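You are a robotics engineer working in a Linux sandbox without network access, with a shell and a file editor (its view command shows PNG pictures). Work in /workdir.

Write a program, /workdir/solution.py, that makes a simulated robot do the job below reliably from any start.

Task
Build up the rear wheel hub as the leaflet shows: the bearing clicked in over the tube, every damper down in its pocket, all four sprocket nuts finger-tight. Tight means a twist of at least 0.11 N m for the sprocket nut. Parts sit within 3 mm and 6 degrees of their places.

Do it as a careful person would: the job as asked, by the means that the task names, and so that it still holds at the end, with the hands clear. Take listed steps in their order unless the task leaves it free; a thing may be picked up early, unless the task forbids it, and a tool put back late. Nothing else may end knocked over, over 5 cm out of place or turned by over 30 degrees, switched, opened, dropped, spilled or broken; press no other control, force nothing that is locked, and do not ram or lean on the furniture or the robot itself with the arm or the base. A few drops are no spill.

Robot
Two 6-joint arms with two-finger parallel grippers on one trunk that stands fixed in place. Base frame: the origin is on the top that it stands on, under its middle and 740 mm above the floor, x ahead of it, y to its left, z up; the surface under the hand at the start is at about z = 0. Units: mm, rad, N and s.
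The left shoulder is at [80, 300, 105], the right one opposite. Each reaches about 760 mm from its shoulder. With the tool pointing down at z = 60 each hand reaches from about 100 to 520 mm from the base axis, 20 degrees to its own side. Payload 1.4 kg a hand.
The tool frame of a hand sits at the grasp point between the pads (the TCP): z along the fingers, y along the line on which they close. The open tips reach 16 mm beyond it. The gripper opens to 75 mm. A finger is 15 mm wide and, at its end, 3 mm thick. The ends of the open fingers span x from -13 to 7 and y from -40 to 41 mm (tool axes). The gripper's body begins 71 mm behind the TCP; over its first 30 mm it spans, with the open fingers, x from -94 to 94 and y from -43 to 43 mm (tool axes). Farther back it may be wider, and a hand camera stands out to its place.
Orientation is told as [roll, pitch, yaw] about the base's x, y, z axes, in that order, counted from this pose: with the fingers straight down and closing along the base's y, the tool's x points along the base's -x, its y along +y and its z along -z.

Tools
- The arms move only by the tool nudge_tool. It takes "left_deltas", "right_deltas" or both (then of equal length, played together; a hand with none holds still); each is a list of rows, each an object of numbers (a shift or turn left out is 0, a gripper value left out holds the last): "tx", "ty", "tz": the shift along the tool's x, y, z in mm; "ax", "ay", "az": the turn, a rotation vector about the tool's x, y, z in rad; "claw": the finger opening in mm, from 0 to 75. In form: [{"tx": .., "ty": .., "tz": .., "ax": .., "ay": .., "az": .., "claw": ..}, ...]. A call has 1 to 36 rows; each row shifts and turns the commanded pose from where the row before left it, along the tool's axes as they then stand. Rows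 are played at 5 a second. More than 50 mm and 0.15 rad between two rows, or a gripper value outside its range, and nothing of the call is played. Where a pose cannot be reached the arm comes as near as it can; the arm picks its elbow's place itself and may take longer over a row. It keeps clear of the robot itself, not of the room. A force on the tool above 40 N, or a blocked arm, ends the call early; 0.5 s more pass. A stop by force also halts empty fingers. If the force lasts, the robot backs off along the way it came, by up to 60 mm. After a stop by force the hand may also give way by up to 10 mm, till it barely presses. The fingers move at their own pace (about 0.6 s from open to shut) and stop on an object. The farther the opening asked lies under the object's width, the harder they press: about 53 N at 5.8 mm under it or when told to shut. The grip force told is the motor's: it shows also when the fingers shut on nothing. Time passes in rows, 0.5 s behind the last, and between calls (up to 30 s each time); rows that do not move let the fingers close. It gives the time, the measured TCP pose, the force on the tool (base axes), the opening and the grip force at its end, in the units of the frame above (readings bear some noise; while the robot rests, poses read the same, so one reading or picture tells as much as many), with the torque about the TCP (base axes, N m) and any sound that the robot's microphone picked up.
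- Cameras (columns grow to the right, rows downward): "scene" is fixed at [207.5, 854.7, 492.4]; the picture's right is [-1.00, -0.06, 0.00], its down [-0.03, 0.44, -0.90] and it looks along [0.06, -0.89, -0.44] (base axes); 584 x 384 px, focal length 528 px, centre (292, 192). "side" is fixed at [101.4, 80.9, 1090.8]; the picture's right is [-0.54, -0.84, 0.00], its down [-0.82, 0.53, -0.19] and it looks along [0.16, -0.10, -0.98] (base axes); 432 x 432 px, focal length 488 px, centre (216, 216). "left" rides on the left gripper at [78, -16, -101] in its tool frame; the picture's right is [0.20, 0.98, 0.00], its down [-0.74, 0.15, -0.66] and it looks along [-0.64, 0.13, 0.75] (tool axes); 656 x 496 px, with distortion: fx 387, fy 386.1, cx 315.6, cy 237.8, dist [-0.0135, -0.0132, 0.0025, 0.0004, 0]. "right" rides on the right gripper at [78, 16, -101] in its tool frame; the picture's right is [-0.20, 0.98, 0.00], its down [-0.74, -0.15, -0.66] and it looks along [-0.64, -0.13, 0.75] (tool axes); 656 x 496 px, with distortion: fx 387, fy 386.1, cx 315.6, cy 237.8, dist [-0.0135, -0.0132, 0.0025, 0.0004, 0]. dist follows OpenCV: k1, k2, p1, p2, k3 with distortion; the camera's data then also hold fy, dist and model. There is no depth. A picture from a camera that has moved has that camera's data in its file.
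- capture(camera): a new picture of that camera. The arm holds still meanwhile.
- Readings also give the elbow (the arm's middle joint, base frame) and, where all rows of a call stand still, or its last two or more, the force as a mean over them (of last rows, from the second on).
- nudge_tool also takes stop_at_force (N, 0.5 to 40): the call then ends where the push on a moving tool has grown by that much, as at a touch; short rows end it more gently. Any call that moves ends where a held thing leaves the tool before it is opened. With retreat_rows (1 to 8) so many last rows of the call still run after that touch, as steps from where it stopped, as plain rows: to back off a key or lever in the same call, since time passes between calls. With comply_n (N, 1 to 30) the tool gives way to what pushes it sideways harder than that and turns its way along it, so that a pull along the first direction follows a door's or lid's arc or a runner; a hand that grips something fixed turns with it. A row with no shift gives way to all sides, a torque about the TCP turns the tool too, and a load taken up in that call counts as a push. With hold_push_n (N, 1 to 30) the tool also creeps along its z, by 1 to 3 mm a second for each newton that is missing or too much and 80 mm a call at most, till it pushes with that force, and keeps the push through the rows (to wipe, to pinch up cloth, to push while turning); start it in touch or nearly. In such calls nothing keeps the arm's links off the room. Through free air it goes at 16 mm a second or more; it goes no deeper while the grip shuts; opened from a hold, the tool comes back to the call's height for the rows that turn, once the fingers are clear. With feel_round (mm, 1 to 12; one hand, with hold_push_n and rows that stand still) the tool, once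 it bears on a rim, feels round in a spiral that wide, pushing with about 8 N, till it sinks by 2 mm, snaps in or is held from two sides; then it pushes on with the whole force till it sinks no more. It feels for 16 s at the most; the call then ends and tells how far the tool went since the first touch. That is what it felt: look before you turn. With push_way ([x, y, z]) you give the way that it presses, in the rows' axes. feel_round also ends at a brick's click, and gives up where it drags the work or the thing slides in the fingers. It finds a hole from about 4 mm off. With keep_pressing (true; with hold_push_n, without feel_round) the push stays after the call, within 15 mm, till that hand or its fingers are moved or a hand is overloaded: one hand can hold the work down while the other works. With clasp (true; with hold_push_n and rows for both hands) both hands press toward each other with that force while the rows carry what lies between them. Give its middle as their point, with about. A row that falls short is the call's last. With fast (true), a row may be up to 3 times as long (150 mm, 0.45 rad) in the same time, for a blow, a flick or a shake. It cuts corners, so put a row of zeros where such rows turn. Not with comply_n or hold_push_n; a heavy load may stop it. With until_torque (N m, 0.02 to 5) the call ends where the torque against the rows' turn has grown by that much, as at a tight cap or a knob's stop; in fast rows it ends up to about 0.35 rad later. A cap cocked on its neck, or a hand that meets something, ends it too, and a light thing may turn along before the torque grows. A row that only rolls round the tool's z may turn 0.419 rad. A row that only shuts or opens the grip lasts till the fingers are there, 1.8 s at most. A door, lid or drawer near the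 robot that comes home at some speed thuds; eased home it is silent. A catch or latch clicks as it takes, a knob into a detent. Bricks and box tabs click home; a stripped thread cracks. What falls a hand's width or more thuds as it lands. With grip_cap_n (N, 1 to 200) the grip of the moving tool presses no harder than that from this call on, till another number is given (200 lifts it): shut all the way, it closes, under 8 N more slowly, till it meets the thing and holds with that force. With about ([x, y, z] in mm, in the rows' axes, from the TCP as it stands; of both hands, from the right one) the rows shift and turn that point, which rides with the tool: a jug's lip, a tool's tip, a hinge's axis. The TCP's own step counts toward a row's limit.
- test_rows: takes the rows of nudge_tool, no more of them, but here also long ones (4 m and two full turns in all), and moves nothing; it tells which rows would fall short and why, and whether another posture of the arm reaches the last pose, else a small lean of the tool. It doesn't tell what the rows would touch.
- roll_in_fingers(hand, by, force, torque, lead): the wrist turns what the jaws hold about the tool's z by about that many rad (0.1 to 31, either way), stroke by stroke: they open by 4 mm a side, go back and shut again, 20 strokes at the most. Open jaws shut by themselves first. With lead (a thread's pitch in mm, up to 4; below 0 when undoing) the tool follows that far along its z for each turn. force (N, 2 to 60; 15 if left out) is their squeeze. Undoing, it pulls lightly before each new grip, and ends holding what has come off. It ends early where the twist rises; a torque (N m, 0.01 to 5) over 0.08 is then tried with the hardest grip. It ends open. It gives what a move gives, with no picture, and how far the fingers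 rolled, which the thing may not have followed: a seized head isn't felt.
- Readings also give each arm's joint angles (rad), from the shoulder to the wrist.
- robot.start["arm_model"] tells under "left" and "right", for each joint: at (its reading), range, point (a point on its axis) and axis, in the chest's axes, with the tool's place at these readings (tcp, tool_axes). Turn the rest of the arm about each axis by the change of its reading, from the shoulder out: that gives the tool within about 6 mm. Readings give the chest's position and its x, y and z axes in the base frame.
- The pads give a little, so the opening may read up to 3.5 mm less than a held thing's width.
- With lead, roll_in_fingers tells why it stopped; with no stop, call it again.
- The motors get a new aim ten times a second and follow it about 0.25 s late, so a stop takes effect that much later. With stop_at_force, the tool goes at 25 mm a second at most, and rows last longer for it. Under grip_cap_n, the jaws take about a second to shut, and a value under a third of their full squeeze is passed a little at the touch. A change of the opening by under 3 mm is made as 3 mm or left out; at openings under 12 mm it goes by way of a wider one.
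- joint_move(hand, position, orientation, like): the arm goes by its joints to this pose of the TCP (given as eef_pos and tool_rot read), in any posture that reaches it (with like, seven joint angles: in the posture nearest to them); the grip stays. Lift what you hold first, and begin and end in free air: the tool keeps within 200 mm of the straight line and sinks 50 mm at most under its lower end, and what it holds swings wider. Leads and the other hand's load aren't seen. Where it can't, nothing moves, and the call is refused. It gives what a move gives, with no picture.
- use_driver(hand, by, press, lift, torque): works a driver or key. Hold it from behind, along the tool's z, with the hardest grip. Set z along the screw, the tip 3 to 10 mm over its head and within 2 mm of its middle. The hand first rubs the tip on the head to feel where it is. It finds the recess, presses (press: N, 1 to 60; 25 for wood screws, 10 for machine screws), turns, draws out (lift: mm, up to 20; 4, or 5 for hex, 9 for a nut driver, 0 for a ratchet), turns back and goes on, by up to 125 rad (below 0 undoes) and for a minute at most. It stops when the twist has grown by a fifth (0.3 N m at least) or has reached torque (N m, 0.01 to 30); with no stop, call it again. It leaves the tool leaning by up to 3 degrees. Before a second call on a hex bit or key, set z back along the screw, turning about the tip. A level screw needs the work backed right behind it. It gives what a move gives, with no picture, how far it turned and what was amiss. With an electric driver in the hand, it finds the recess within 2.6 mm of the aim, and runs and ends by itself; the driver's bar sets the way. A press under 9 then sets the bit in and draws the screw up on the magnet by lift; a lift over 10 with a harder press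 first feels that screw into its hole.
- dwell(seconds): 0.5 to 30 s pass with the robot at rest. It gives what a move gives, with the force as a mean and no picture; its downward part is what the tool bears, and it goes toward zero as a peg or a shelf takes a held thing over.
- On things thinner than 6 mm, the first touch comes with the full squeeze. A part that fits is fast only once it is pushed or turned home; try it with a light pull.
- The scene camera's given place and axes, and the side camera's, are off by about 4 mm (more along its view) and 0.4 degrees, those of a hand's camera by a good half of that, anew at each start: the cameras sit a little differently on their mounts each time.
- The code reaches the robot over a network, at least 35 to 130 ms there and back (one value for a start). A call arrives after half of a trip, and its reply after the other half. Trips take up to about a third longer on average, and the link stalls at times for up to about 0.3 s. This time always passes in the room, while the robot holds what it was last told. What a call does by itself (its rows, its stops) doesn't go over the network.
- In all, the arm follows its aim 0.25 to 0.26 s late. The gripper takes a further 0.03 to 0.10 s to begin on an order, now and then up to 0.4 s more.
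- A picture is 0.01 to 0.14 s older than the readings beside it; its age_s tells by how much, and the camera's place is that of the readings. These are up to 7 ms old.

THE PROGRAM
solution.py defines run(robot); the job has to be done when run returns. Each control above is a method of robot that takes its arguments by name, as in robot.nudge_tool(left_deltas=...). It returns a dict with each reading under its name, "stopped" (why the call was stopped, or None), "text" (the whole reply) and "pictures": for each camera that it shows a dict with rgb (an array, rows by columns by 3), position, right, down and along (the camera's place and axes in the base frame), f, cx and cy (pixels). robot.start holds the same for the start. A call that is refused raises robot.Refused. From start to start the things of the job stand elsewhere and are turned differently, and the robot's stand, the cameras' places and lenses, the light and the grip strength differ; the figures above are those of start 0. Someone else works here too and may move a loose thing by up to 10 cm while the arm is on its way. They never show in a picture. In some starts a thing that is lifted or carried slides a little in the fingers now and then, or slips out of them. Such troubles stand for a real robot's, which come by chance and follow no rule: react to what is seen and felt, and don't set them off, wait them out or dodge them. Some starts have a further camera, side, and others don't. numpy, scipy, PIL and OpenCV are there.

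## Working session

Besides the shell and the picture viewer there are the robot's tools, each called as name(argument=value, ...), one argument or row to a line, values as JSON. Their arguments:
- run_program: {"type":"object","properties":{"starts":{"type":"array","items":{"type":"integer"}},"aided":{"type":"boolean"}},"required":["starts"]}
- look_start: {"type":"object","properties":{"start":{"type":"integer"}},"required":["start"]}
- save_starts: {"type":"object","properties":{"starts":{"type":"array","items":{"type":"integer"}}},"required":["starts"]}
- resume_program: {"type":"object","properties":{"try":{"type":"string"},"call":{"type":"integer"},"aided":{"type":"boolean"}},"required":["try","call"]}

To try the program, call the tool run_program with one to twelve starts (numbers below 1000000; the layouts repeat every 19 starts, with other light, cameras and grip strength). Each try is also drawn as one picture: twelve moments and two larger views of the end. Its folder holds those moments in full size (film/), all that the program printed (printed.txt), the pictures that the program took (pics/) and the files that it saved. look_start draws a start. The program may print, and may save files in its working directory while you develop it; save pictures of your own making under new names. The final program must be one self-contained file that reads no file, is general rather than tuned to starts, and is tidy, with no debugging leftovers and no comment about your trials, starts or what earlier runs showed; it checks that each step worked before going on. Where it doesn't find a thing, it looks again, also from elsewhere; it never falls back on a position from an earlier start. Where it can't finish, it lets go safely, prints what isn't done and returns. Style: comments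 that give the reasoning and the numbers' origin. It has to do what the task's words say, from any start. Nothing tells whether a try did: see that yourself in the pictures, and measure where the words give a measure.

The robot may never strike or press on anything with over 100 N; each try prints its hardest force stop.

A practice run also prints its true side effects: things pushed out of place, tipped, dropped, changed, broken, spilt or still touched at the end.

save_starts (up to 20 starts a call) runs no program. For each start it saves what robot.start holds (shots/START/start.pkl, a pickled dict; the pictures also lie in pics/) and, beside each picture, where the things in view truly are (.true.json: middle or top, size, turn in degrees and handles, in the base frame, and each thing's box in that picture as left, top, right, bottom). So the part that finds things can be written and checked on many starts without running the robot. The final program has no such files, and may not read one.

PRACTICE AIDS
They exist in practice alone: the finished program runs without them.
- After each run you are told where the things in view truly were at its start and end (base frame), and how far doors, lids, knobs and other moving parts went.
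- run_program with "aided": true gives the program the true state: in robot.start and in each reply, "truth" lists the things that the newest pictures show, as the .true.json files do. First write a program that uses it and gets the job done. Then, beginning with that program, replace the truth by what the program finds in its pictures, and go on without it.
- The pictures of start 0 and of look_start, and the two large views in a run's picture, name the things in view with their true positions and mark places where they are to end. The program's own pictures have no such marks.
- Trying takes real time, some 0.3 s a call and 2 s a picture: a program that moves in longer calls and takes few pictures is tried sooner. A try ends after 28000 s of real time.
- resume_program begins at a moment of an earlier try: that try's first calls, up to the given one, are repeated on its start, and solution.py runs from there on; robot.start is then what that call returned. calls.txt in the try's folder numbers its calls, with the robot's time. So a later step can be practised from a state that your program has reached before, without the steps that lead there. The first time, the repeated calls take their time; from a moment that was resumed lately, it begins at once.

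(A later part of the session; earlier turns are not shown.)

```bash
cd /workdir && cat src/65_plans.py src/60_room.py
```

```text
# ---------------------------------------------------------------- how to hold a part, and where it goes

class Grip:
    """A way to hold a part, in the part's frame.

    The fingers close on point, along the y axis turned by yaw, and their tips reach overlap beyond it.
    The tool leans by lean about that closing line. slack is how much wider than width they come down.
    endwise: the fingers close along the z axis instead, on the ends of a part that lies on its side.
    """

    def __init__(self, point, yaw, overlap, lean, width, slack=12.0, cost=0.0, endwise=0):
        self.lean, self.width, self.opening = lean * DEG, width, min(width + slack, OPEN)
        facing = turn(Z, yaw * DEG) @ turn(X, endwise * 90 * DEG)
        self.closing = facing[:3, 1]
        self.cost = cost + (lean / 16) ** 2
        # The pad's middle moves toward -x as the fin widens.
        self.pad = np.array([0.5 - 0.3 * overlap, 0, TIP - overlap])
        self.tool = shift(*point) @ facing @ TOOL_DOWN @ turn(Y, self.lean) @ shift(*-self.pad)

    def as_held(self, hold):
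        """The grip as it has turned out."""
        grip = copy.copy(self)
        grip.tool = inverse(hold)
        return grip


def leans(most, step=8):
    return range(-most, most + 1, step)


def damper_grips(height, overlap, leans):
    """Across one block from its inner face to its rim, or along it from the slot to its end."""
    across = [Grip((37.9, 12.8 * side, height), 103 * side + half, overlap, lean, 31.7)
              for side in (1, -1) for half in (0, 180) for lean in leans]
    along = [Grip((41.5, 21.5 * side, height), half, overlap, lean, 31.0, 7.0, 1.5)
             for side in (1, -1) for half in (0, 180) for lean in leans]
    return across + along


# Grips that leave a part's lower end free to enter its seat.
FINE_GRIPS = {
    TUBE: [Grip((0, 0, 38), 0, 5, lean, 19.0) for lean in leans(24)],
    BEARING: [Grip((0, 0, 10), 0, 2.5, lean, 36.6) for lean in leans(16)],
    DAMPER: damper_grips(15, 4, leans(24)),
    CARRIER: [Grip((0, 0, 30), 0, 4, lean, 50.0) for lean in leans(16, 4)],
    # Through two neighbouring lightening holes, whose nearest edges are 44.6 mm apart; less deep where it lies flat.
    SPROCKET: [Grip((24.05, 24.05, 3), 45 + half, overlap, lean, 48.0, 15.0, cost)
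               for overlap, cost in ((2.5, 0), (1.3, 6)) for half in (0, 180) for lean in leans(8, 4)],
    # Leaning back brings the wrist over the nut, so that it can turn farther at a long reach.
    NUT: [Grip((0, 0, 8.5), 0, 4, lean, 12.8) for lean in range(-20, 1, 4)],
    COLLAR: [Grip((0, 0, 20), 0, 4, lean, 21.7) for lean in leans(24)],
}
# Grips from any side, to shift a part or to stand it up.
ANY_LEAN = range(-180, 180, 6)
ROUGH_GRIPS = {
    TUBE: [Grip((0, 0, 28), 0, 3.5, lean, 19.0) for lean in ANY_LEAN],
    BEARING: [Grip((0, 0, 6), 0, 2.5, lean, 36.6) for lean in ANY_LEAN],
    DAMPER: damper_grips(11, 4, ANY_LEAN),
    # The pads may meet a nut's flats (12.8) or its flange (17). Close by the board's edge it is taken by its very top.
    NUT: [Grip((0, 0, 3.5 if abs(lean) > 125 else height), yaw, 2, lean, 15.5, slack, cost) for yaw in (0, 15, 30, 45)
          for height, slack, cost in ((7.5, 10, 0), (11, 5, 10)) for lean in ANY_LEAN],
    COLLAR: [Grip((0, 0, 14), 0, 3.5, lean, 21.7) for lean in ANY_LEAN],
}
# These only fetch a lying part out of a corner; they can't stand it up.
END_GRIPS = {kind: [Grip(kind.middle, 0, overlap, lean, kind.height, 7, 0, way) for way in (1, -1) for lean in leans(30, 6)]
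             for kind, overlap in ((NUT, -0.5), (COLLAR, 1.0), (TUBE, 1.0), (BEARING, 0.0))}
# From how many degrees of tilt a part that is let go rights itself: about half the angle at which it would tip.
RIGHTS_ITSELF = {TUBE: 10, COLLAR: 20, BEARING: 40, DAMPER: 30, NUT: 40}
HOVER = 42.0  # how far back along the tool a part is looked at before it is taken
OVER_MOUTH = 8.0  # how far above its seat's mouth a part has to go straight


def all_round(count):
    return turn(Z, np.arange(count) * 2 * np.pi / count)


def symmetries(kind):
    turns = all_round(kind.folds or 24)
    return np.vstack([turns, turns @ shift(z=kind.height) @ ON_HEAD]) if kind in (TUBE, BEARING, COLLAR) else turns


def fingertips_on(point, opening, halves=(0,)):
    return [Grip(point, half, 0, lean, opening, 0) for half in halves for lean in leans(12, 4)]


class Seat:
    """Where a kind of part goes, in the frame of the base that takes it.

    mouths:  its poses as it is about to enter; any free one will do. depth: how far it then goes down.
    stages:  how far the fingers are told to bring it, and how far it must then be seen to be in; step by step.
    twist:   by how many degrees it may be turned to find its way.
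    presses: ways to set the fingertips on its top.
    """

    def __init__(self, mouths, depth, stages, twist=0, presses=()):
        self.mouths, self.depth, self.stages, self.twist, self.presses = mouths, depth, stages, twist * DEG, presses
        self.entry, self.enough = stages[-1]


SEATS = {
    TUBE: Seat(shift(z=SEAT_FLOOR) @ all_round(24), 44.3, [(9, 6), (20, 14)], 18, fingertips_on((0, 0, 44), 12)),
    BEARING: Seat(shift(z=BOSS_TOP) @ all_round(24), 9.7, [(8, 3)], 18, fingertips_on((0, 0, 12), 24)),
    DAMPER: Seat(shift(z=HUB_HEIGHT) @ all_round(4), 22, [(8.5, 6)], 2, fingertips_on((39, 0, 20), 26, (0, 180))),
    CARRIER: Seat(shift(z=POCKET_FLOOR + 20) @ all_round(4), 14, [(6, 2.6), (15, 11)], 3, fingertips_on((0, 0, CARRIER_BOSS), 38)),
    SPROCKET: Seat(shift(z=STUD_TOP) @ all_round(4), STUD_TOP - CARRIER_DISC, [(6, 2.6), (17, 13)], 1.5, fingertips_on((0, 0, 6), 60)),
    NUT: Seat(shift(*STUDS.T) @ shift(z=STUD_TOP), STUD_TOP - SPROCKET_TOP, [(8.5, 2.4)]),
    COLLAR: Seat(shift(z=CARRIER_BOSS + 0.2) @ all_round(24), 12.2, [(8, 5), (12.5, 8.5)], 18, fingertips_on((0, 0, 24), 13)),
}
TURN_STEPS = np.arange(120) * 3 * DEG


def turning_room(arm, grip, pose, heights):
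    """For each of TURN_STEPS, the joints' room with a nut that is turned clockwise by it from a pose."""
    tools = shift(z=np.array(heights)[:, None]) @ pose @ turn(Z, -TURN_STEPS) @ grip.tool
    return arm.spare(arm.joints_for(tools)).min(0)


class Plan:
    """An arm takes a part with a grip, and brings it to end: a mouth in the base's frame, or a pose on the table."""

    def __init__(self, cost, part, arm, grip, symmetry, end, seats):
        self.cost, self.part, self.arm, self.grip, self.symmetry, self.end, self.seats = cost, part, arm, grip, symmetry, end, seats
        self.seat, self.origin = SEATS[part.kind], part.pose @ symmetry

    def ending(self, cost, end, seats):
        plan = copy.copy(self)
        plan.cost, plan.end, plan.seats = cost, end, seats
        return plan


def cheapest(plans):
    return min((plan for plan in plans if np.isfinite(plan.cost)), key=lambda plan: plan.cost, default=None)


class Planner:
    def __init__(self, room, arms):
        self.room, self.arms = room, arms
        self.failures = Counter()  # by arm and grip, so that another is tried
        self.daring = 0.0  # mm by which the gaps are taken to be wider, where a part can't be reached otherwise

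    def ease(self, arm, stages, opening, part, daring=0.0):
        """A cost for passing through tool poses (stages, options): infinite if out of reach or too near a thing."""
        costs = np.full(stages.shape[1], np.inf)
        # Steeper than 70 degrees the gripper's body would meet the table anyway.
        able = np.flatnonzero(stages[0, :, 2, 2] < -0.34)
        if len(able):
            q = arm.joints_for(stages[:, able])
            room = arm.leeway(q).min(0)
            able, q, room = able[room > 0.04], q[:, room > 0.04], room[room > 0.04]
        if len(able):
            gaps = self.room.clearance(arm, q, opening, [part]) + self.daring + daring
            cost = 0.1 / room + 2 / np.maximum(gaps[0], 0.1) + 8 / np.maximum(gaps[-1], 0.1) + 0.05 * q[0, :, 5] ** 2
            costs[able] = np.where(gaps.min(0) > 0.8, cost, np.inf)
        return costs

    def taking(self, arm, grip, poses, part, daring=0.0):
        tools = poses @ grip.tool
        costs = self.ease(arm, tools @ shift(z=[[0], [-12], [-HOVER]]), grip.opening, part, daring)
        # The camera should have a clear sight of the part from where the hand hovers.
        able = np.isfinite(costs)
        if able.any():
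            eyes, middles = place(tools[able] @ shift(z=-HOVER) @ inverse(arm.fingers)), apply(poses[able], part.kind.middle[None])[:, 0]
            sight = middles + np.linspace(0.1, 0.6, 6)[:, None, None] * (eyes - middles)
            costs[able] += np.clip(6 - self.room.gaps(sight, [part], -FAR).min(0), 0, 7)
        # Fingers that close on a slope shove the part before they hold it.
        return costs + 3 * tools[:, 2, 1] ** 2 + 2 * tools[:, 2, 0] ** 2 + 1.5 * self.failures[arm, grip]

    def seating(self, arm, grip, part, mouths=None):
        """The easiest free mouth for a part that is held so: (cost, its pose in the base's frame)."""
        seat, base, strokes = SEATS[part.kind], self.room.base.pose, 0.0
        filled = [thing.middle[:2] for thing in self.room.assembly if thing.kind is part.kind and thing is not part]
        mouths = np.array([mouth for mouth in mouths or seat.mouths if all(
            np.linalg.norm(apply(base @ mouth, part.kind.middle)[:2] - other) > 20 for other in filled)])
        if part.kind is NUT:
            # A nut starts where the longest clockwise stroke does.
            able = np.array([turning_room(arm, grip, base @ mouth, (-seat.depth, OVER_MOUTH)) > 0.05 for mouth in mouths])
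            steps = np.arange(len(TURN_STEPS))
            runs = np.cumprod(able[:, (steps[:, None] + steps) % len(steps)], axis=2).sum(2)
            mouths = mouths @ turn(Z, -TURN_STEPS[runs.argmax(1)] - 9 * DEG)
            spans = runs.max(1) * TURN_STEPS[1]
            strokes = np.where(spans > 90 * DEG, 16 / np.maximum(spans, 1) - 4, np.inf)
        deepest = seat.depth if part.kind is NUT else seat.enough
        tools = shift(z=[[-deepest], [OVER_MOUTH]]) @ base @ mouths @ grip.tool
        costs = self.ease(arm, tools, grip.width + 5, part) + grip.cost + strokes
        return costs.min(), mouths[costs.argmin()]

    def direct(self, part):
        """The best plan that brings a part to its seat in one go, or None."""
        plans, turns = [], symmetries(part.kind)
        for arm in self.arms:
            for grip in FINE_GRIPS[part.kind]:
                cost, mouth = self.seating(arm, grip, part)
                if np.isfinite(cost):
                    costs = self.taking(arm, grip, part.pose @ turns, part) + cost
                    plans.append(Plan(costs.min(), part, arm, grip, turns[costs.argmin()], mouth, True))
        return cheapest(plans)

    def relayed(self, part):
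        """The best plan that puts a part down elsewhere, more upright or within reach of the other arm, or None."""
        turns = symmetries(part.kind)
        for grips in (FINE_GRIPS[part.kind] + ROUGH_GRIPS.get(part.kind, []), END_GRIPS.get(part.kind, [])):
            takes = []
            for arm in self.arms:
                own = []
                for grip in grips:
                    costs = self.taking(arm, grip, part.pose @ turns, part)
                    own.append(Plan(costs.min() + 0.15 * grip.cost, part, arm, grip, turns[costs.argmin()], None, False))
                takes += [plan for plan in sorted(own, key=lambda plan: plan.cost)[:4] if np.isfinite(plan.cost)]
            plan = self.putting(part, takes)
            if plan:
                return plan
        return None

    def free_spots(self, part):
        """Level places between the arms with room for a hand around the part, the roomiest first."""
        spots, board = np.array([[x, y, 0.0] for x in range(150, 461, 20) for y in range(-260, 341, 20)]), self.room.board
        radius = np.linalg.norm(part.kind.points[:, :2] - part.kind.middle[:2], axis=1).max()
        outside = beyond_board(board, spots)
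        spots[:, 2] = np.where(outside < 0, BOARD_TOP, 0)
        free = np.minimum(self.room.gaps(spots + [0, 0, 8], [part, board], -100), np.abs(outside) + 18) - radius
        merit = np.minimum(free, 45) - 0.08 * np.max([np.linalg.norm(spots - arm_base(side), axis=1) for side in (1, -1)], 0)
        chosen = []
        for spot in spots[[k for k in np.argsort(-merit) if free[k] > (26 if part.kind in RESTS else 8)]]:
            if all(np.linalg.norm(spot - other) > 50 for other in chosen):
                chosen.append(spot)
        return chosen[:8]

    def putting(self, part, takes):
        """The best of these ways to take a part, with the place to put it down from which it gets on best."""
        kind, yaws, options = part.kind, all_round(24), []
        seatings = [(self.seating(arm, grip, part)[0], arm, grip) for arm in self.arms for grip in FINE_GRIPS[kind]]
        seatings = [one for one in sorted(seatings, key=lambda one: one[0])[:8] if np.isfinite(one[0])]
        # A part that can't be brought upright at once is laid on its side, and stood up in a second go.
        tilts = [*range(0, RIGHTS_ITSELF.get(kind, 0) + 1, 10), *([90, 100] if kind in RESTS else [])]
        for spot in self.free_spots(part) if takes else []:
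            upright = np.array([set_on(kind, yaw, *spot) for yaw in yaws])
            onward = np.min([self.taking(arm, grip, upright, part) + cost for cost, arm, grip in seatings] + [np.full(24, 30.0)], 0)
            if kind.folds != 1:
                onward[:] = np.sort(onward)[4]
            for take in takes:
                ways = [(tilt, turn(take.grip.closing, -np.sign(take.grip.lean) * tilt * DEG)) for tilt in tilts]
                # The last resort is to shift it as it lies.
                for tilt, attitude in (ways if take.grip.closing[2] ** 2 < 0.5 else []) + [(130, turn(rotvec(take.origin)))]:
                    ends = yaws @ set_on(kind, attitude, 0, 0, 0)
                    ends[:, :3, 3] += spot
                    costs = self.ease(take.arm, shift(z=[[0.5], [25]]) @ ends @ take.grip.tool, take.grip.opening, part) + onward
                    if np.isfinite(costs.min()):
                        options.append((costs + take.cost + tilt / 5, ends, take))
                        break
        if not options:
            return None
        costs, ends, take = min(options, key=lambda option: option[0].min())
        extra = self.raising(part, ends) if tilt_of(ends[0]) > 60 * DEG else 0
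        return take.ending(costs.min(), ends[(costs + extra).argmin()], False)

    def raising(self, part, poses):
        """For each of these poses on its side, the cost of taking a part so aslant that it can be stood up."""
        turned = (poses[:, None] @ symmetries(part.kind)).reshape(-1, 4, 4)
        grips = [grip for grip in ROUGH_GRIPS[part.kind] if 50 * DEG < abs(grip.lean) < 62 * DEG]
        costs = np.array([self.taking(arm, grip, turned, part) for arm in self.arms for grip in grips])
        return np.minimum(costs.min(0).reshape(len(poses), -1).min(1), 30)

    def regripping(self, plan):
        """The easiest way to get hold again of a nut that is on its stud, or None."""
        plans = []
        for arm in self.arms:
            for grip in FINE_GRIPS[NUT]:
                cost, mouth = self.seating(arm, grip, plan.part, [plan.end])
                plans.append(Plan(cost + self.failures[arm, grip], plan.part, arm, grip, np.eye(4), mouth, True))
        return cheapest(plans)

    def pressing(self, plan):
        """The easiest way to set the fingertips on a part that is home. Its end is that pose of the part."""
        part, plans = plan.part, []
        homes = shift(z=-plan.seat.depth) @ plan.end @ all_round(part.kind.folds or 24)
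        for arm in self.arms:
            for grip in plan.seat.presses:
                costs = self.ease(arm, shift(z=[[4], [22]]) @ self.room.base.pose @ homes @ grip.tool, grip.opening, part)
                # A leaning fingertip touches with a corner, off the part's middle.
                cost = costs.min() + 8 * grip.cost + (arm is not plan.arm) + self.failures[arm, grip]
                plans.append(Plan(cost, part, arm, grip, np.eye(4), homes[costs.argmin()], True))
        return cheapest(plans)
# ---------------------------------------------------------------- keeping clear of things

FAR = 45.0  # gaps beyond this aren't told apart
TRAVEL_GAP = 18.0  # the arm cuts corners and sags by about a centimetre
TRAVEL_FLOOR = 42.0  # with that gap, above the tallest loose part, wherever someone may have put it


class Room:
    """All that is known to stand on the table."""

    def __init__(self):
        self.things = [Thing(STAND, np.eye(4))]
        self.board = self.mat = None
        self.assembly = []  # the hub and what is on it, from below
        self.base = None  # the topmost big thing of the assembly, which takes the next part
        self.chance = np.random.default_rng(0)

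    def furnish(self, landmarks):
        """Takes in the big things, and what goes with them."""
        self.board, self.base = landmarks[BOARD], landmarks[HUB]
        square = turn(Z, yaw_of(self.board.pose))
        self.mat = Thing(MAT, shift(*place(self.base.pose)[:2]) @ square)
        bars = Thing(BARS, shift(*place(landmarks[SPROCKET].pose)[:2], BOARD_TOP) @ square)
        self.things += [*landmarks.values(), self.mat, bars, Thing(SURROUNDINGS, self.board.pose)]
        self.assembly.append(self.base)

    def besides(self, *these):
        return [thing for thing in self.things if thing not in these]

    def loose(self, *kinds):
        return [thing for thing in self.besides(*self.assembly) if thing.kind in kinds]

    def move_assembly(self, pose):
        change = rigid(pose @ inverse(self.base.pose))
        for thing in self.assembly:
            thing.pose = change @ thing.pose

    def gaps(self, points, without=(), floor=0.0):
        flat = points.reshape(-1, 3)
        gaps = np.minimum(flat[:, 2] - floor, 2 * FAR)
        for thing in self.besides(*without):
            corners = apply(thing.pose, thing.kind.points)
            near = np.flatnonzero(((flat > corners.min(0) - 2 * FAR) & (flat < corners.max(0) + 2 * FAR)).all(1))
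            local = apply(inverse(thing.pose), flat[near])
            for solid in thing.kind.bulk:
                close = np.linalg.norm(local - solid.middle, axis=1) - solid.radius < gaps[near]
                gaps[near[close]] = np.minimum(gaps[near[close]], solid.distance(local[close]))
        return gaps.reshape(points.shape[:-1])

    def clearance(self, arm, q, opening, without=(), load=None, floor=0.0):
        """The least gap of the hand, the forearm and a load's points, for each set of joint angles."""
        points = hand_points(arm.side, opening)
        # The form is known less well far from the tips: 4 mm less at 100 mm.
        radii = 0.04 * (TIP - points[:, 2])
        points, radii = np.vstack([points, [-WRIST_TO_TCP[0], 0, -120]]), np.r_[radii, 36]
        if load is not None:
            points, radii = np.vstack([points, load]), np.r_[radii, np.zeros(len(load))]
        shoulder, elbow, pitch, wrist = np.moveaxis(arm.links(q)[..., None, :], -3, 0)
        points = apply(arm.tool_at(q), points)
        gaps = self.gaps(np.concatenate([points, elbow, (elbow + pitch) / 2, pitch, wrist], -2), without, floor)
        # The robot stops its hand 76 mm from the upper arm's middle line.
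        along = np.clip(((points - shoulder) * (elbow - shoulder)).sum(-1, keepdims=True) / UPPER_ARM ** 2, 0, 1)
        free = np.linalg.norm(points - shoulder - along * (elbow - shoulder), axis=-1).min(-1) - 80
        return np.minimum(np.minimum(gaps - np.r_[radii, 55, 45, 50, 55], FAR).min(-1), np.where(free > 0, FAR, free))

    def routes(self, arm, goal, opening):
        """Ways by the joints from the arm's present goal to another, the clear and short ones first."""
        load = apply(arm.hold, arm.held.kind.points) if arm.held else None
        start, tight = arm.goal, []
        ways = [[goal]] + [[lifted(start, up), lifted(goal, down), goal] for up, down in SWINGS]
        ways += [[lifted(start, 0.3), np.r_[start[0], HIGH, start[4:]], np.r_[goal[0], HIGH, goal[4:]], lifted(goal, 0.3), goal]]
        # Where those won't do, the joints take turns in a chance order, or make a detour.
        mixes = start + (goal - start) * self.chance.random((40, 2, 6)).round() + self.chance.normal(0, 0.12, (40, 1, 6))
        ways += [[lifted(start, 0.1), *lifted(np.clip(mix, LOWER + 0.1, UPPER - 0.1), 0.3), lifted(goal, 0.1), goal] for mix in mixes]
        for corners in ways:
            path = np.vstack([start, arm.filled(corners, 14.0)])
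            gaps = self.clearance(arm, path, opening, [arm.held], load)
            heights = self.clearance(arm, path, opening, self.things, load, TRAVEL_FLOOR)
            along = np.r_[0, np.cumsum(np.linalg.norm(np.diff(place(forward(arm.side, path)), axis=0), axis=1))]
            # Both ends may be tight, but the way has to open out from them.
            lack = max((np.minimum(np.minimum(has[0] + slope * along, has[-1] + slope * (along[-1] - along)) - 2, TRAVEL_GAP) - has).max()
                       for has, slope in ((gaps, 0.15), (heights, 0.3)))
            if lack <= 0:
                yield corners
            elif gaps.min() > min(gaps[0], gaps[-1], 8) - 2:
                tight.append((lack, len(tight), corners))
        yield from (corners for _, _, corners in sorted(tight))


SWINGS = sorted(((up, down) for up in (0, 0.12, 0.25, 0.45) for down in (0, 0.12, 0.25, 0.45) if up + down), key=sum)
HIGH = [-0.45, 1.8, 1.35]  # shoulder, elbow and wrist with the tips some 220 mm up
```

```bash
cd /workdir && cat src/70_hands.py
```

```text
# ---------------------------------------------------------------- going about and looking

# Joint angles of the right arm from which its camera covers its half of the table; mirrored for the left.
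SURVEY = np.array([[-0.1, -0.2, 1.76, 1.4, -0.42, 1.86], [0.12, -0.46, 1.98, 1.41, -0.45, 1.93],
                   [0.06, -0.33, 1.89, 1.41, 0.46, -1.03], [0.64, 0.39, 1.14, 1.12, 0.47, -1.77],
                   [0.71, 0.24, 1.29, 1.32, 0.45, -1.88], [0.0, -0.74, 1.97, 1.41, 0.17, -1.19],
                   [-0.35, -0.55, 2.02, 1.41, 0.46, -1.76]])
PARK = np.array([-0.35, -0.55, 1.9, 1.4, 0, 0])
LOOKOUT_RANGE = [-0.9, -0.8, 0.6, 0.8, -0.6, -1.95], [1.3, 0.9, 2.3, 1.47, 0.6, 1.95]
CELLS = np.array([[x, y, BOARD_TOP] for x in range(130, 551, 35) for y in range(-520, 521, 40)])  # the table within reach
FLEX = 0.3  # the joints give 2.2 N/mm and the links 7 N/mm: for each mm of lag that is read, the links bend by this


class Stuck(Exception):
    """The job can't be finished."""


def own(arm, q):
    return q * [-arm.side, 1, 1, 1, -arm.side, -arm.side]


def in_axes(pose, spread):
    """The covariance in world axes of six deviations about and along a pose's own axes."""
    axes = np.kron(np.eye(2), pose[:3, :3])
    return axes @ np.diag(np.square(spread)) @ axes.T


def closeness(eyes, points):
    """From 0 to 1. A nut is plain to see from within 260 mm and 40 degrees of straight above."""
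    distance = np.linalg.norm(points - eyes, axis=-1)
    return np.minimum(1, 260 / distance) ** 3 * np.minimum(1, (eyes - points)[..., 2] / distance / 0.75) ** 2


def sharpness(view, points):
    """How well a view shows each point and 20 mm around it, from 0 to 1."""
    return view.shows(points[:, None] + ring_points(20, 0, 6)).mean(1) ** 2 * closeness(place(view.pose), points)


class Eyes:
    """Knows what is where, and keeps that up to date."""

    def __init__(self, robot):
        self.room, self.arms = Room(), [Arm(robot, "right"), Arm(robot, "left")]
        self.samples = {}  # a view of each arm with its fingers open
        self.lost = []  # things that weren't where they were expected
        self.ghosts = []  # parts that seemed to be there from afar, and weren't from near

    # ---- going about

    def travel(self, arm, goal, opening=None):
        for other in self.arms:
            if other is not arm:
                self.park(other)
        self.go(arm, goal, opening)

    def go(self, arm, goal, opening=None):
        arm.bias = np.zeros(3)
        for corners in islice(self.room.routes(arm, goal, max(arm.opening, opening or 0)), 8):
            path = np.vstack([arm.goal, arm.filled(corners), goal])
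            arm.trim = np.zeros(6)
            if arm.can_play(path):
                arm.play(path, None if opening is None else {max(0, len(path) - 4): opening})
                return arm.find_command()
        arm.barred.append(goal)
        raise Trouble("the %s hand has no clear way" % arm.name)

    def park(self, arm):
        if np.abs(arm.goal - own(arm, PARK)).max() > 0.05:
            self.go(arm, own(arm, PARK))

    # ---- finding things

    def survey(self, wanted):
        """Calibrates both arms, and finds everything. Until then the hands stay over 150 mm up."""
        room, views = self.room, []
        for arm in self.arms:
            arm.play(arm.filled([own(arm, PARK)]), {0: OPEN})
        for swing in (0.0, 0.12, -0.12):
            for arm in self.arms:
                for q in own(arm, SURVEY + [swing, 0, 0, 0, 0, 0]):
                    arm.play(arm.filled([q]))
                    views.append(arm.look())
                arm.play(arm.filled([own(arm, PARK)]))
                arm.fingers, self.samples[arm] = find_fingers(arm, [view.picture for view in views[-len(SURVEY):]]), views[-1]
            landmarks = calibrate(Calibration(self.arms), views)
            if len(landmarks) == 4:
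                break
        else:
            raise Stuck("the board, the hub, the carrier and the sprocket aren't all to be seen")
        room.furnish(landmarks)
        room.things += find_leaflet([view.behind(room.besides(room.board, room.mat)) for view in views], room.board)
        wanted = [kind for kind in wanted if kind in RESTS]
        room.things += find_parts(views, views, room.board, room.mat, room.besides(), wanted)
        note([(thing.kind.name, thing.middle.round(), int(tilt_of(thing.pose) / DEG)) for thing in room.things])
        self.seek(list((Counter(wanted) - Counter(thing.kind for thing in room.things)).elements()), views=views)

    def look_out(self, points, need, screens):
        """Takes a free hand to where its camera shows the most of the points that need a look."""
        options = []
        for arm in (arm for arm in self.arms if not arm.held):
            q = own(arm, self.room.chance.uniform(*LOOKOUT_RANGE, (5000, 6)))
            tools = arm.tool_at(q)
            # 105 mm clears what else lies about the table.
            q = q[(tools[:, 2, 3] > 105) & (tools[:, 2, 3] < 240) & (tools[:, 2, 2] < -0.65) & (tools[:, 0, 3] > 120) & (arm.spare(q) > 0.03)]
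            cameras = arm.camera_at(q)
            x, y, z = np.moveaxis(apply(inverse(cameras), points), -1, 0)
            merit = ((np.abs(x) < 0.65 * z) & (np.abs(y + 0.2 * z) < 0.3 * z)) * closeness(place(cameras)[:, None], points) @ need
            q = q[np.argsort(-merit)[:60]]
            for joints in q[self.room.clearance(arm, q, OPEN) > 25][:20]:
                options.append((sharpness(self.samples[arm].taken_from(joints).behind(screens), points) @ need, arm, joints))
        for _, arm, joints in sorted(options, key=lambda option: -option[0])[:6]:
            try:
                self.travel(arm, joints, OPEN)
                return arm.look()
            except Trouble:
                if arm.reply["stopped"]:
                    raise
        raise Trouble("there is no place to look from")

    def look_at(self, point):
        """A view of a point on the assembly, from where a hand is if that will do."""
        for arm in self.arms:
            view = self.samples[arm].taken_from(arm.joints).behind([])
            if arm.opening > 70 and view.framed(view.pixels(point[None]))[0] and np.linalg.norm(place(view.pose) - point) < 250:
                return arm.look()
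        return self.look_out(point[None], np.ones(1), self.room.besides(*self.room.assembly))

    def seek(self, wanted, near=None, views=()):
        """Looks from ever new places until a thing of each wanted kind is found, first around a point."""
        room, wanted, views = self.room, list(wanted), list(views)
        need = np.ones(len(CELLS)) if near is None else 0.02 + np.exp(-(np.linalg.norm((CELLS - near)[:, :2], axis=1) / 110) ** 2)
        base_lost = room.base.kind in wanted
        for view in views if wanted else []:
            need *= 1 - 0.8 * sharpness(view.behind(room.besides()), CELLS)
        for look in range(22):
            if wanted and near is not None and near[2] > 45 and not base_lost:
                self.seek_on_top(wanted, near, look)
            if not wanted:
                break
            known = room.besides(*(room.assembly if base_lost else []))
            view = self.look_out(CELLS, need, known).behind(known)
            views.append(view)
            need *= 1 - 0.85 * sharpness(view, CELLS)
            levels = [room.base.level] if base_lost else [BOARD_TOP, FEET[SPROCKET], 0.0]
            found = [big_thing_in(view, kind, levels) for kind in wanted if kind not in RESTS]
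            # One miss from near may be the near view's fault; two at one place aren't, unless the part is nowhere else.
            ghosts = [ghost for ghost in self.ghosts if sum(np.linalg.norm(ghost.middle - other.middle) < 12 for other in self.ghosts) > 1]
            ghosts = ghosts if look < 8 else []
            small = [kind for kind in wanted if kind in RESTS]
            found += find_parts([view], views[-6:], room.board, room.mat, known + ghosts, small, True) if small else []
            note("  seek", [kind.name for kind in wanted], view.arm.name, place(view.pose).round(), [(one.kind.name, one.middle.round(), int(tilt_of(one.pose) / DEG)) for one in found if one])
            note("view", view, *[one for one in found if one])
            for thing in filter(None, found):
                wanted.remove(thing.kind)
                if thing.kind is room.base.kind:
                    room.move_assembly(aligned(thing.kind, thing.pose, room.base.pose))
                else:
                    room.things.append(thing)

    def seek_on_top(self, wanted, near, look):
        """Looks on the big things for a part that fell from near: at once on one that lay below, and later on each in turn."""
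        room = self.room
        stands = sorted([room.base] + room.loose(CARRIER, SPROCKET), key=lambda thing: np.linalg.norm((thing.middle - near)[:2]))
        below = np.linalg.norm((stands[0].middle - near)[:2]) < 100
        if look % 2 == 0 and (below or look > 2):
            stand = stands[0 if look < 6 else look // 2 % len(stands)]
            top = apply(stand.pose, ring_points(55, DECKS[stand.kind], 8))
            part = fallen_on(self.look_out(top, np.ones(len(top)), []), wanted[0], stand, room.things)
            if part:
                room.things.append(part)
                wanted.pop(0)

    def lose(self, thing, why):
        """Marks a thing to be sought, and gives the step up for now."""
        self.lost.append(thing)
        if thing is not self.room.base:
            self.room.things.remove(thing)
        raise Trouble("the %s %s" % (thing.kind.name, why))

    # ---- seeing from near

    def heed_board(self, view, point):
        """Shifts the arm's model to suit the board's edge near a point. A finger may have a millimetre to spare there."""
        board = self.room.board
        edges = BOARD_RIM[::3][np.linalg.norm(apply(board.pose, BOARD_RIM[::3, :3]) - point, axis=1) < 90]
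        if abs(beyond_board(board, point)) < 40 and len(edges):
            shape = Shape([edges])
            start = slid(shape, board.pose, view.behind(self.room.besides()), 14, 1.5)[1]
            fit = Fit(shape, start, [view], [1e-4, 1e-4, 1e-4, 3, 3, 0.05], (5, 3, 2), board.pose)
            if fit.share > 0.5 and fit.count > 12:
                view.arm.bias = view.arm.bias + place(board.pose) - place(fit.pose)
            note("  board", round(fit.share, 2), round(fit.count), view.arm.bias)

    def see_part(self, part, view):
        """Brings a loose part's pose up to date."""
        kind, shape, board = part.kind, part.kind.shape, self.room.board
        self.heed_board(view, part.middle)
        if view.behind(self.room.besides(part)).shows(apply(part.pose, kind.points)).mean() < 0.3:
            return  # it is hidden from here, so the fingers will have to tell
        if kind in RESTS:
            seen = polished([part], [view], board)
            if not seen or seen.contrast < 0.66:
                # Some sides of a part show few edges, so what was seen from other sides isn't given up lightly.
                other = polished(sightings_at(view, part.middle, [kind], board, True)[:2], [view], board)
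                note("   other", seen and (round(seen.score), round(seen.contrast, 2)), other and (round(other.score), round(other.contrast, 2), int(tilt_of(other.pose) / DEG)))
                seen = other if not seen or other and other.score > 1.3 * max(seen.score, 0) + 10 else seen
            note("  see", kind.name, seen and (round(seen.score), round(seen.contrast, 2), seen.flat, difference(seen.pose, part.pose) * [57, 57, 57, 1, 1, 1], "z", seen.pose[2, 3]))
            note("view", view, seen or part)
            if not seen or seen.contrast < 0.46 or not looks_like(kind, seen.pose, view):
                self.ghosts.append(part)
                self.lose(part, "isn't where it was")
            part.pose, part.flat = seen.pose, seen.flat
        else:
            expected, give = (levelled(part.pose, part.level), 0.003) if part.flat else (part.pose, 0.05)
            fit = Fit(shape, slid(shape, part.pose, view, 14, 1.5)[1], [view], [give, give, 0.05, 5, 5, 1.5], (4, 3, 2, 2), expected)
            note("  see", kind.name, fit.share, fit.count, difference(fit.pose, part.pose) * [57, 57, 57, 1, 1, 1])
            note("view", view, Thing(kind, fit.pose))
            if fit.share < 0.55:
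                self.lose(part, "isn't where it was")
            part.pose = fit.pose

    def see_held(self, plan, view, doubt=0.6):
        """Brings the pose of the part in the fingers up to date. It may have tipped about the pads, or slid.

        doubt: 1 just after the grasp, and less later, or the picture's bias in distance would add up.
        """
        arm, part, shape = plan.arm, plan.part, plan.part.kind.shape
        view.behind(self.room.assembly)

        def fitted(tips, reach, spread):
            poses = [view.tool @ about(plan.grip.pad, turn(Y, tip * DEG)) @ arm.hold for tip in tips]
            starts = [slid(shape, pose, view, reach, reach / 16 + 0.5, level=False)[1] for pose in poses]
            return likeliest(shape, starts, view, in_axes(view.tool, spread), poses)

        fit = fitted([0], 8, [0.02, 0.05, 0.05, 2 * doubt, 0.55, 0.7 * doubt])
        if fit.contrast < 0.62 or fit.share < 0.5:
            wide = fitted([0, -5, 5, -10, 10, -17, 17, -26, 26], 24, [0.05, 0.08, 0.1, 3, 1, 2.5])
            note("  wide", round(fit.share, 2), round(fit.score), round(fit.contrast, 2), "->", round(wide.share, 2), round(wide.score), round(wide.contrast, 2))
            # Over a seat a false fit can borrow the seat's edges, but it finds no larger share of the part's.
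            if wide.score > 1.2 * fit.score + 10 and wide.share > fit.share + 0.08 and wide.contrast > min(0.6, fit.contrast + 0.15):
                fit = wide
        note("  held", part.kind.name, round(fit.share, 2), round(fit.score), round(fit.contrast, 2), difference(inverse(view.tool) @ fit.pose, arm.hold) * [57, 57, 57, 1, 1, 1], arm.opening)
        note("view", view, Thing(part.kind, fit.pose))
        if fit.contrast < (0.35 if shape.dark else 0.42):
            raise Trouble("the %s doesn't show in the fingers" % part.kind.name)
        part.pose, arm.hold = fit.pose, rigid(inverse(view.tool) @ fit.pose)

    def fit_base(self, view, flex=0.0):
        """Where the base shows. flex: how far the arm is bent up by a touch, which its readings don't tell."""
        room, base = self.room, self.room.base
        view.behind(room.besides(*room.assembly[:room.assembly.index(base) + 1]))
        expected = shift(z=-flex) @ levelled(base.pose, base.level)
        give, shape, last = 0.003 + 0.008 * abs(flex), base.kind.shape, shift(z=-flex) @ base.pose
        # A carrier in the fingers hides nearly all of the hub; what little shows can't tell that it has gone.
        plain = len(view.edges_of(shape, last)) > 24
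        # Where it isn't as last seen, the hand may have shoved it, turned it or tipped it.
        for reach, yaws, tip in [(8, [0], 0), (24, range(-12, 13, 3), 0.02)] if plain else [(2, [0], 0)]:
            starts = [slid(shape, last @ turn(Z, yaw * DEG), view, reach, reach / 16 + 0.5) for yaw in yaws]
            spread = [give + tip, give + tip, 0.03 + 3 * tip, 3, 3, 0.7 + abs(flex) + 50 * tip]
            fit = Fit(shape, max(starts, key=lambda start: start[0])[1], [view], spread, (4, 3, 2, 2), expected)
            note("  base", base.kind.name, round(fit.share, 2), round(fit.count), difference(fit.pose, levelled(base.pose, base.level)) * [57, 57, 57, 1, 1, 1])
            note("view", view, Thing(base.kind, fit.pose))
            if fit.share > 0.5 and fit.count > 4:
                return fit.pose
        if plain:
            self.lose(base, "isn't where it was")
        return last

    def see_base(self, view):
        self.room.move_assembly(self.fit_base(view))

    def see_seated(self, plan):
        """Finds a part in its seat: how far above home it stands, and its tilt. Both are None if it doesn't show."""
        part, seat, shape = plan.part, plan.seat, plan.part.kind.shape
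        view = self.look_at(apply(self.room.base.pose @ plan.end, part.kind.middle * [1, 1, 0]))
        self.see_base(view)
        view.behind(self.room.besides(part))
        home = self.room.base.pose @ shift(z=-seat.depth) @ plan.end
        fit = likeliest(shape, list(shift(z=np.arange(0, seat.depth + 1, 2.5)) @ home), view, [0.02, 0.02, 0.03, 0.6, 0.6, 2])
        if fit.contrast < 0.6 or fit.share < 0.55:
            middle = apply(home, part.kind.middle)
            cocked = [slid(shape, shift(z=high) @ about(middle, turn(axis, tilt * DEG)) @ home, view, 8, 1.5)[1]
                      for high in (0.3 * seat.depth, 0.7 * seat.depth) for tilt in (8, 18) for axis in ring_points(1, 0, 8)]
            free = likeliest(shape, cocked, view, [0.1, 0.1, 0.05, 2, 2, 3])
            note("  cocked?", round(fit.share, 2), round(fit.score), round(fit.contrast, 2), "->", round(free.share, 2), round(free.score), round(free.contrast, 2))
            fit = free if free.score > 1.3 * fit.score + 15 else fit
        high, tilt = (apply(fit.pose, part.kind.middle) - apply(home, part.kind.middle))[2], tilt_of(inverse(home) @ fit.pose)
        note("  seated", part.kind.name, round(fit.share, 2), round(fit.score), round(fit.contrast, 2), "high", float(high), "tilt", float(tilt / DEG), difference(fit.pose, home)[3:5])
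        note("view", view, Thing(part.kind, fit.pose))
        if fit.contrast < 0.5:
            return None, None
        part.pose = fit.pose
        return high, tilt

    def nut_depth(self, plan, guess):
        """How far a nut has gone down its stud, or None. On the stud's axis the picture tells it to 0.2 mm."""
        view = plan.arm.look()
        self.see_base(view)
        mouth = self.room.base.pose @ plan.end
        poses = [mouth @ shift(z=-guess - more) @ turn(Z, yaw * DEG) for more in (-2, -0.7, 0.7, 2) for yaw in (0, 20, 40)]
        fit = likeliest(NUT.shape, poses, view.behind([]), [0.01, 0.01, 0.2, 0.2, 0.2, 1.5])
        depth = place(mouth)[2] - place(fit.pose)[2]
        note("  nut depth", float(depth), "guess", float(guess), round(fit.share, 2), round(fit.contrast, 2), plan.arm.opening, plan.arm.twist)
        note("view", view, Thing(NUT, fit.pose))
        return depth if fit.contrast > 0.56 else None
```

```bash
cd /workdir && cat dev/e6.py 2>/dev/null | head -50; cat build.py; cat dev/record.py
```

```text
class Done(Exception): pass
def _tilt(p):
    t=tilt_of(p.pose)/DEG
    return min(t,180-t) if p.kind in (TUBE,BEARING,COLLAR) else t
_Job=Job
class Job(_Job):
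    def build(self):
        self.survey(ORDER); note("save",self,"survey")
        for kind in RESTS:
            try: self.mount(kind)
            except Done: note("save",self,kind.name)
            except Stuck as e: note("STUCK",e); self.give_up(); note("save",self,kind.name)
    def choose(self,kind):
        room=self.room; loose=room.loose
        odd=[p for p in loose(kind) if _tilt(p)>8]
        if not odd:
            for p in loose(kind):
                if getattr(p,'moved',0):
                    p.moved=0; self.see_part(p,self.look_out(p.middle[None],np.ones(1),room.besides(p)))
                    if _tilt(p)>8: return self.choose(kind)
            raise Done
        room.loose=lambda *k: odd
        try: plan=super().choose(kind)
        finally: del room.loose
        plan.part.moved=1
        return plan
    def onward(self,plan,anew): return super().onward(plan,True)
import glob,sys,re
parts=[open(f).read().rstrip('\n') for f in sorted(glob.glob('/workdir/src/[0-9]*.py'))]
s='\n\n\n'.join(parts)+'\n'
if 'final' in sys.argv:
    s=re.sub(r'(?m)^ *note\(.*\)\n','',s)
else:
    for f in sys.argv[1:]: s+='\n\n'+open(f).read()
    s+=open('/workdir/dev/record.py').read()
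open('/workdir/solution.py','w').write(s)
compile(s,'solution.py','exec')


# ---- development only: records every call and reply
import pickle as _pickle, sys as _sys, time as _time, traceback as _traceback, io as _io, os as _os
_run = run
class _Recorder:
    def __init__(s, robot):
        s.robot, s.Refused, s.start = robot, robot.Refused, robot.start
        s.file = open('calls.pkl', 'wb'); s.n = 0; s.t0, s.troubles = _time.time(), 0; s.dump('start', {}, robot.start)
    def dump(s, name, kw, r):
        if isinstance(r, dict) and r.get('pictures'):
            r = dict(r, pictures={k: dict(p, rgb=cv2.imencode('.png', p['rgb'])[1]) for k, p in r['pictures'].items() if k in ('left', 'right')})
        _pickle.dump((name, kw, r), s.file); s.file.flush()
    def __getattr__(s, name):
        def call(**kw):
            if _time.time() - s.t0 > 6000 or s.n > 1400 or s.troubles > 14: raise RuntimeError('watchdog')
            s.n += 1
            try: r = getattr(s.robot, name)(**kw)
            except s.Refused as e:
                s.dump(name, kw, 'REFUSED ' + str(e)); raise
            s.dump(name, kw, r)
            extra = [l for l in r['text'].split('\n') if l and not l.startswith(('left_', 'right_', 'chest', 'time_s', 'every row', 'left joints', 'right joints', 'stops so far'))]
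            if extra and name not in ('capture',): note('    >', name, ' / '.join(extra)[:400])
            return r
        return call
class _P(_pickle.Pickler):
    def persistent_id(s, o):
        if isinstance(o, Kind): return ('kind', o.name)
        if isinstance(o, Seat): return ('seat', [k.name for k, v in SEATS.items() if v is o][0])
        if type(o).__name__ in ('_Recorder', 'Replay'): return ('robot', 0)
        if isinstance(o, type) and globals().get(o.__name__) is o and o.__module__ == Kind.__module__: return ('class', o.__name__)
        if isinstance(o, HandView):
            return ('view', o.arm.name, o.joints, o.finger_solids, dict(o.picture, rgb=cv2.imencode('.png', o.picture['rgb'])[1].tobytes()), id(o))
def _save(job, name):
    with open(name + '.ck', 'wb') as f: _P(f).dump((_rec.n, job.__dict__))
    note('checkpoint', name)
def _load(path, robot, cls):
    views = {}
    class U(_pickle.Unpickler):
        def persistent_load(s, p):
            if p[0] == 'kind': return globals()[p[1].upper()]
            if p[0] == 'robot': return robot
            if p[0] == 'seat': return SEATS[globals()[p[1].upper()]]
            if p[0] == 'class': return globals()[p[1]]
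            if p[5] not in views:
                v = HandView.__new__(HandView); pic = dict(p[4], rgb=cv2.imdecode(np.frombuffer(p[4]['rgb'], np.uint8), 1))
                View.__init__(v, pic, None); v.arm, v.joints, v.finger_solids, v.picture = p[1], p[2], p[3], pic; views[p[5]] = v
            return views[p[5]]
    n, d = U(open(path, 'rb')).load(); job = cls.__new__(cls); job.__dict__.update(d)
    if robot is not None: robot.n = n
    for a in job.arms: a.__dict__.setdefault('bias', np.zeros(3))
    job.planner.__dict__.setdefault('daring', 0.0)
    for v in views.values(): v.arm = [a for a in job.arms if a.name == v.arm][0]; v.behind([])
    return job
_shots = {}
def _view(view, *things):
    sc = 2; key = _rec.n
    im = _shots.get(key)
    if im is None: _shots.clear(); im = _shots[key] = cv2.resize(view.rgb[:, :, ::-1], None, fx=sc, fy=sc, interpolation=cv2.INTER_CUBIC)
    for thing in things:
        E = carried(thing.pose, view.edges_of(thing.kind.shape, thing.pose))
        for u in (view.pixels(E[:, :3]) + .5) * sc - .5 if len(E) else []:
            cv2.circle(im, (int(u[0] * 16), int(u[1] * 16)), 14, (0, 0, 255) if thing.kind in RESTS else (0, 255, 0), -1, cv2.LINE_AA, 4)
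    cv2.imwrite('o%04d.jpg' % key, im[:780][::-1, ::-1], [cv2.IMWRITE_JPEG_QUALITY, 80])
def run(robot):
    global note, _rec
    _rec = rec = _Recorder(robot); log = open('log.txt', 'w'); t0 = _time.time()
    np.set_printoptions(suppress=True, linewidth=250, precision=2, legacy='1.25')
    def note(*a):
        if str(a[0]) == 'view': return _view(*a[1:])
        if str(a[0]) == 'TROUBLE': rec.troubles += 1
        if str(a[0]) == 'save': rec.troubles = 0; return _save(*a[1:])
        print('[%d %ds]' % (rec.n, _time.time() - t0), *[round(x, 2) if isinstance(x, float) else x for x in a], file=log, flush=True)
    try: _run(rec)
    except Exception:
        note(_traceback.format_exc()); print(_traceback.format_exc()[-120:])
    note('end')
```

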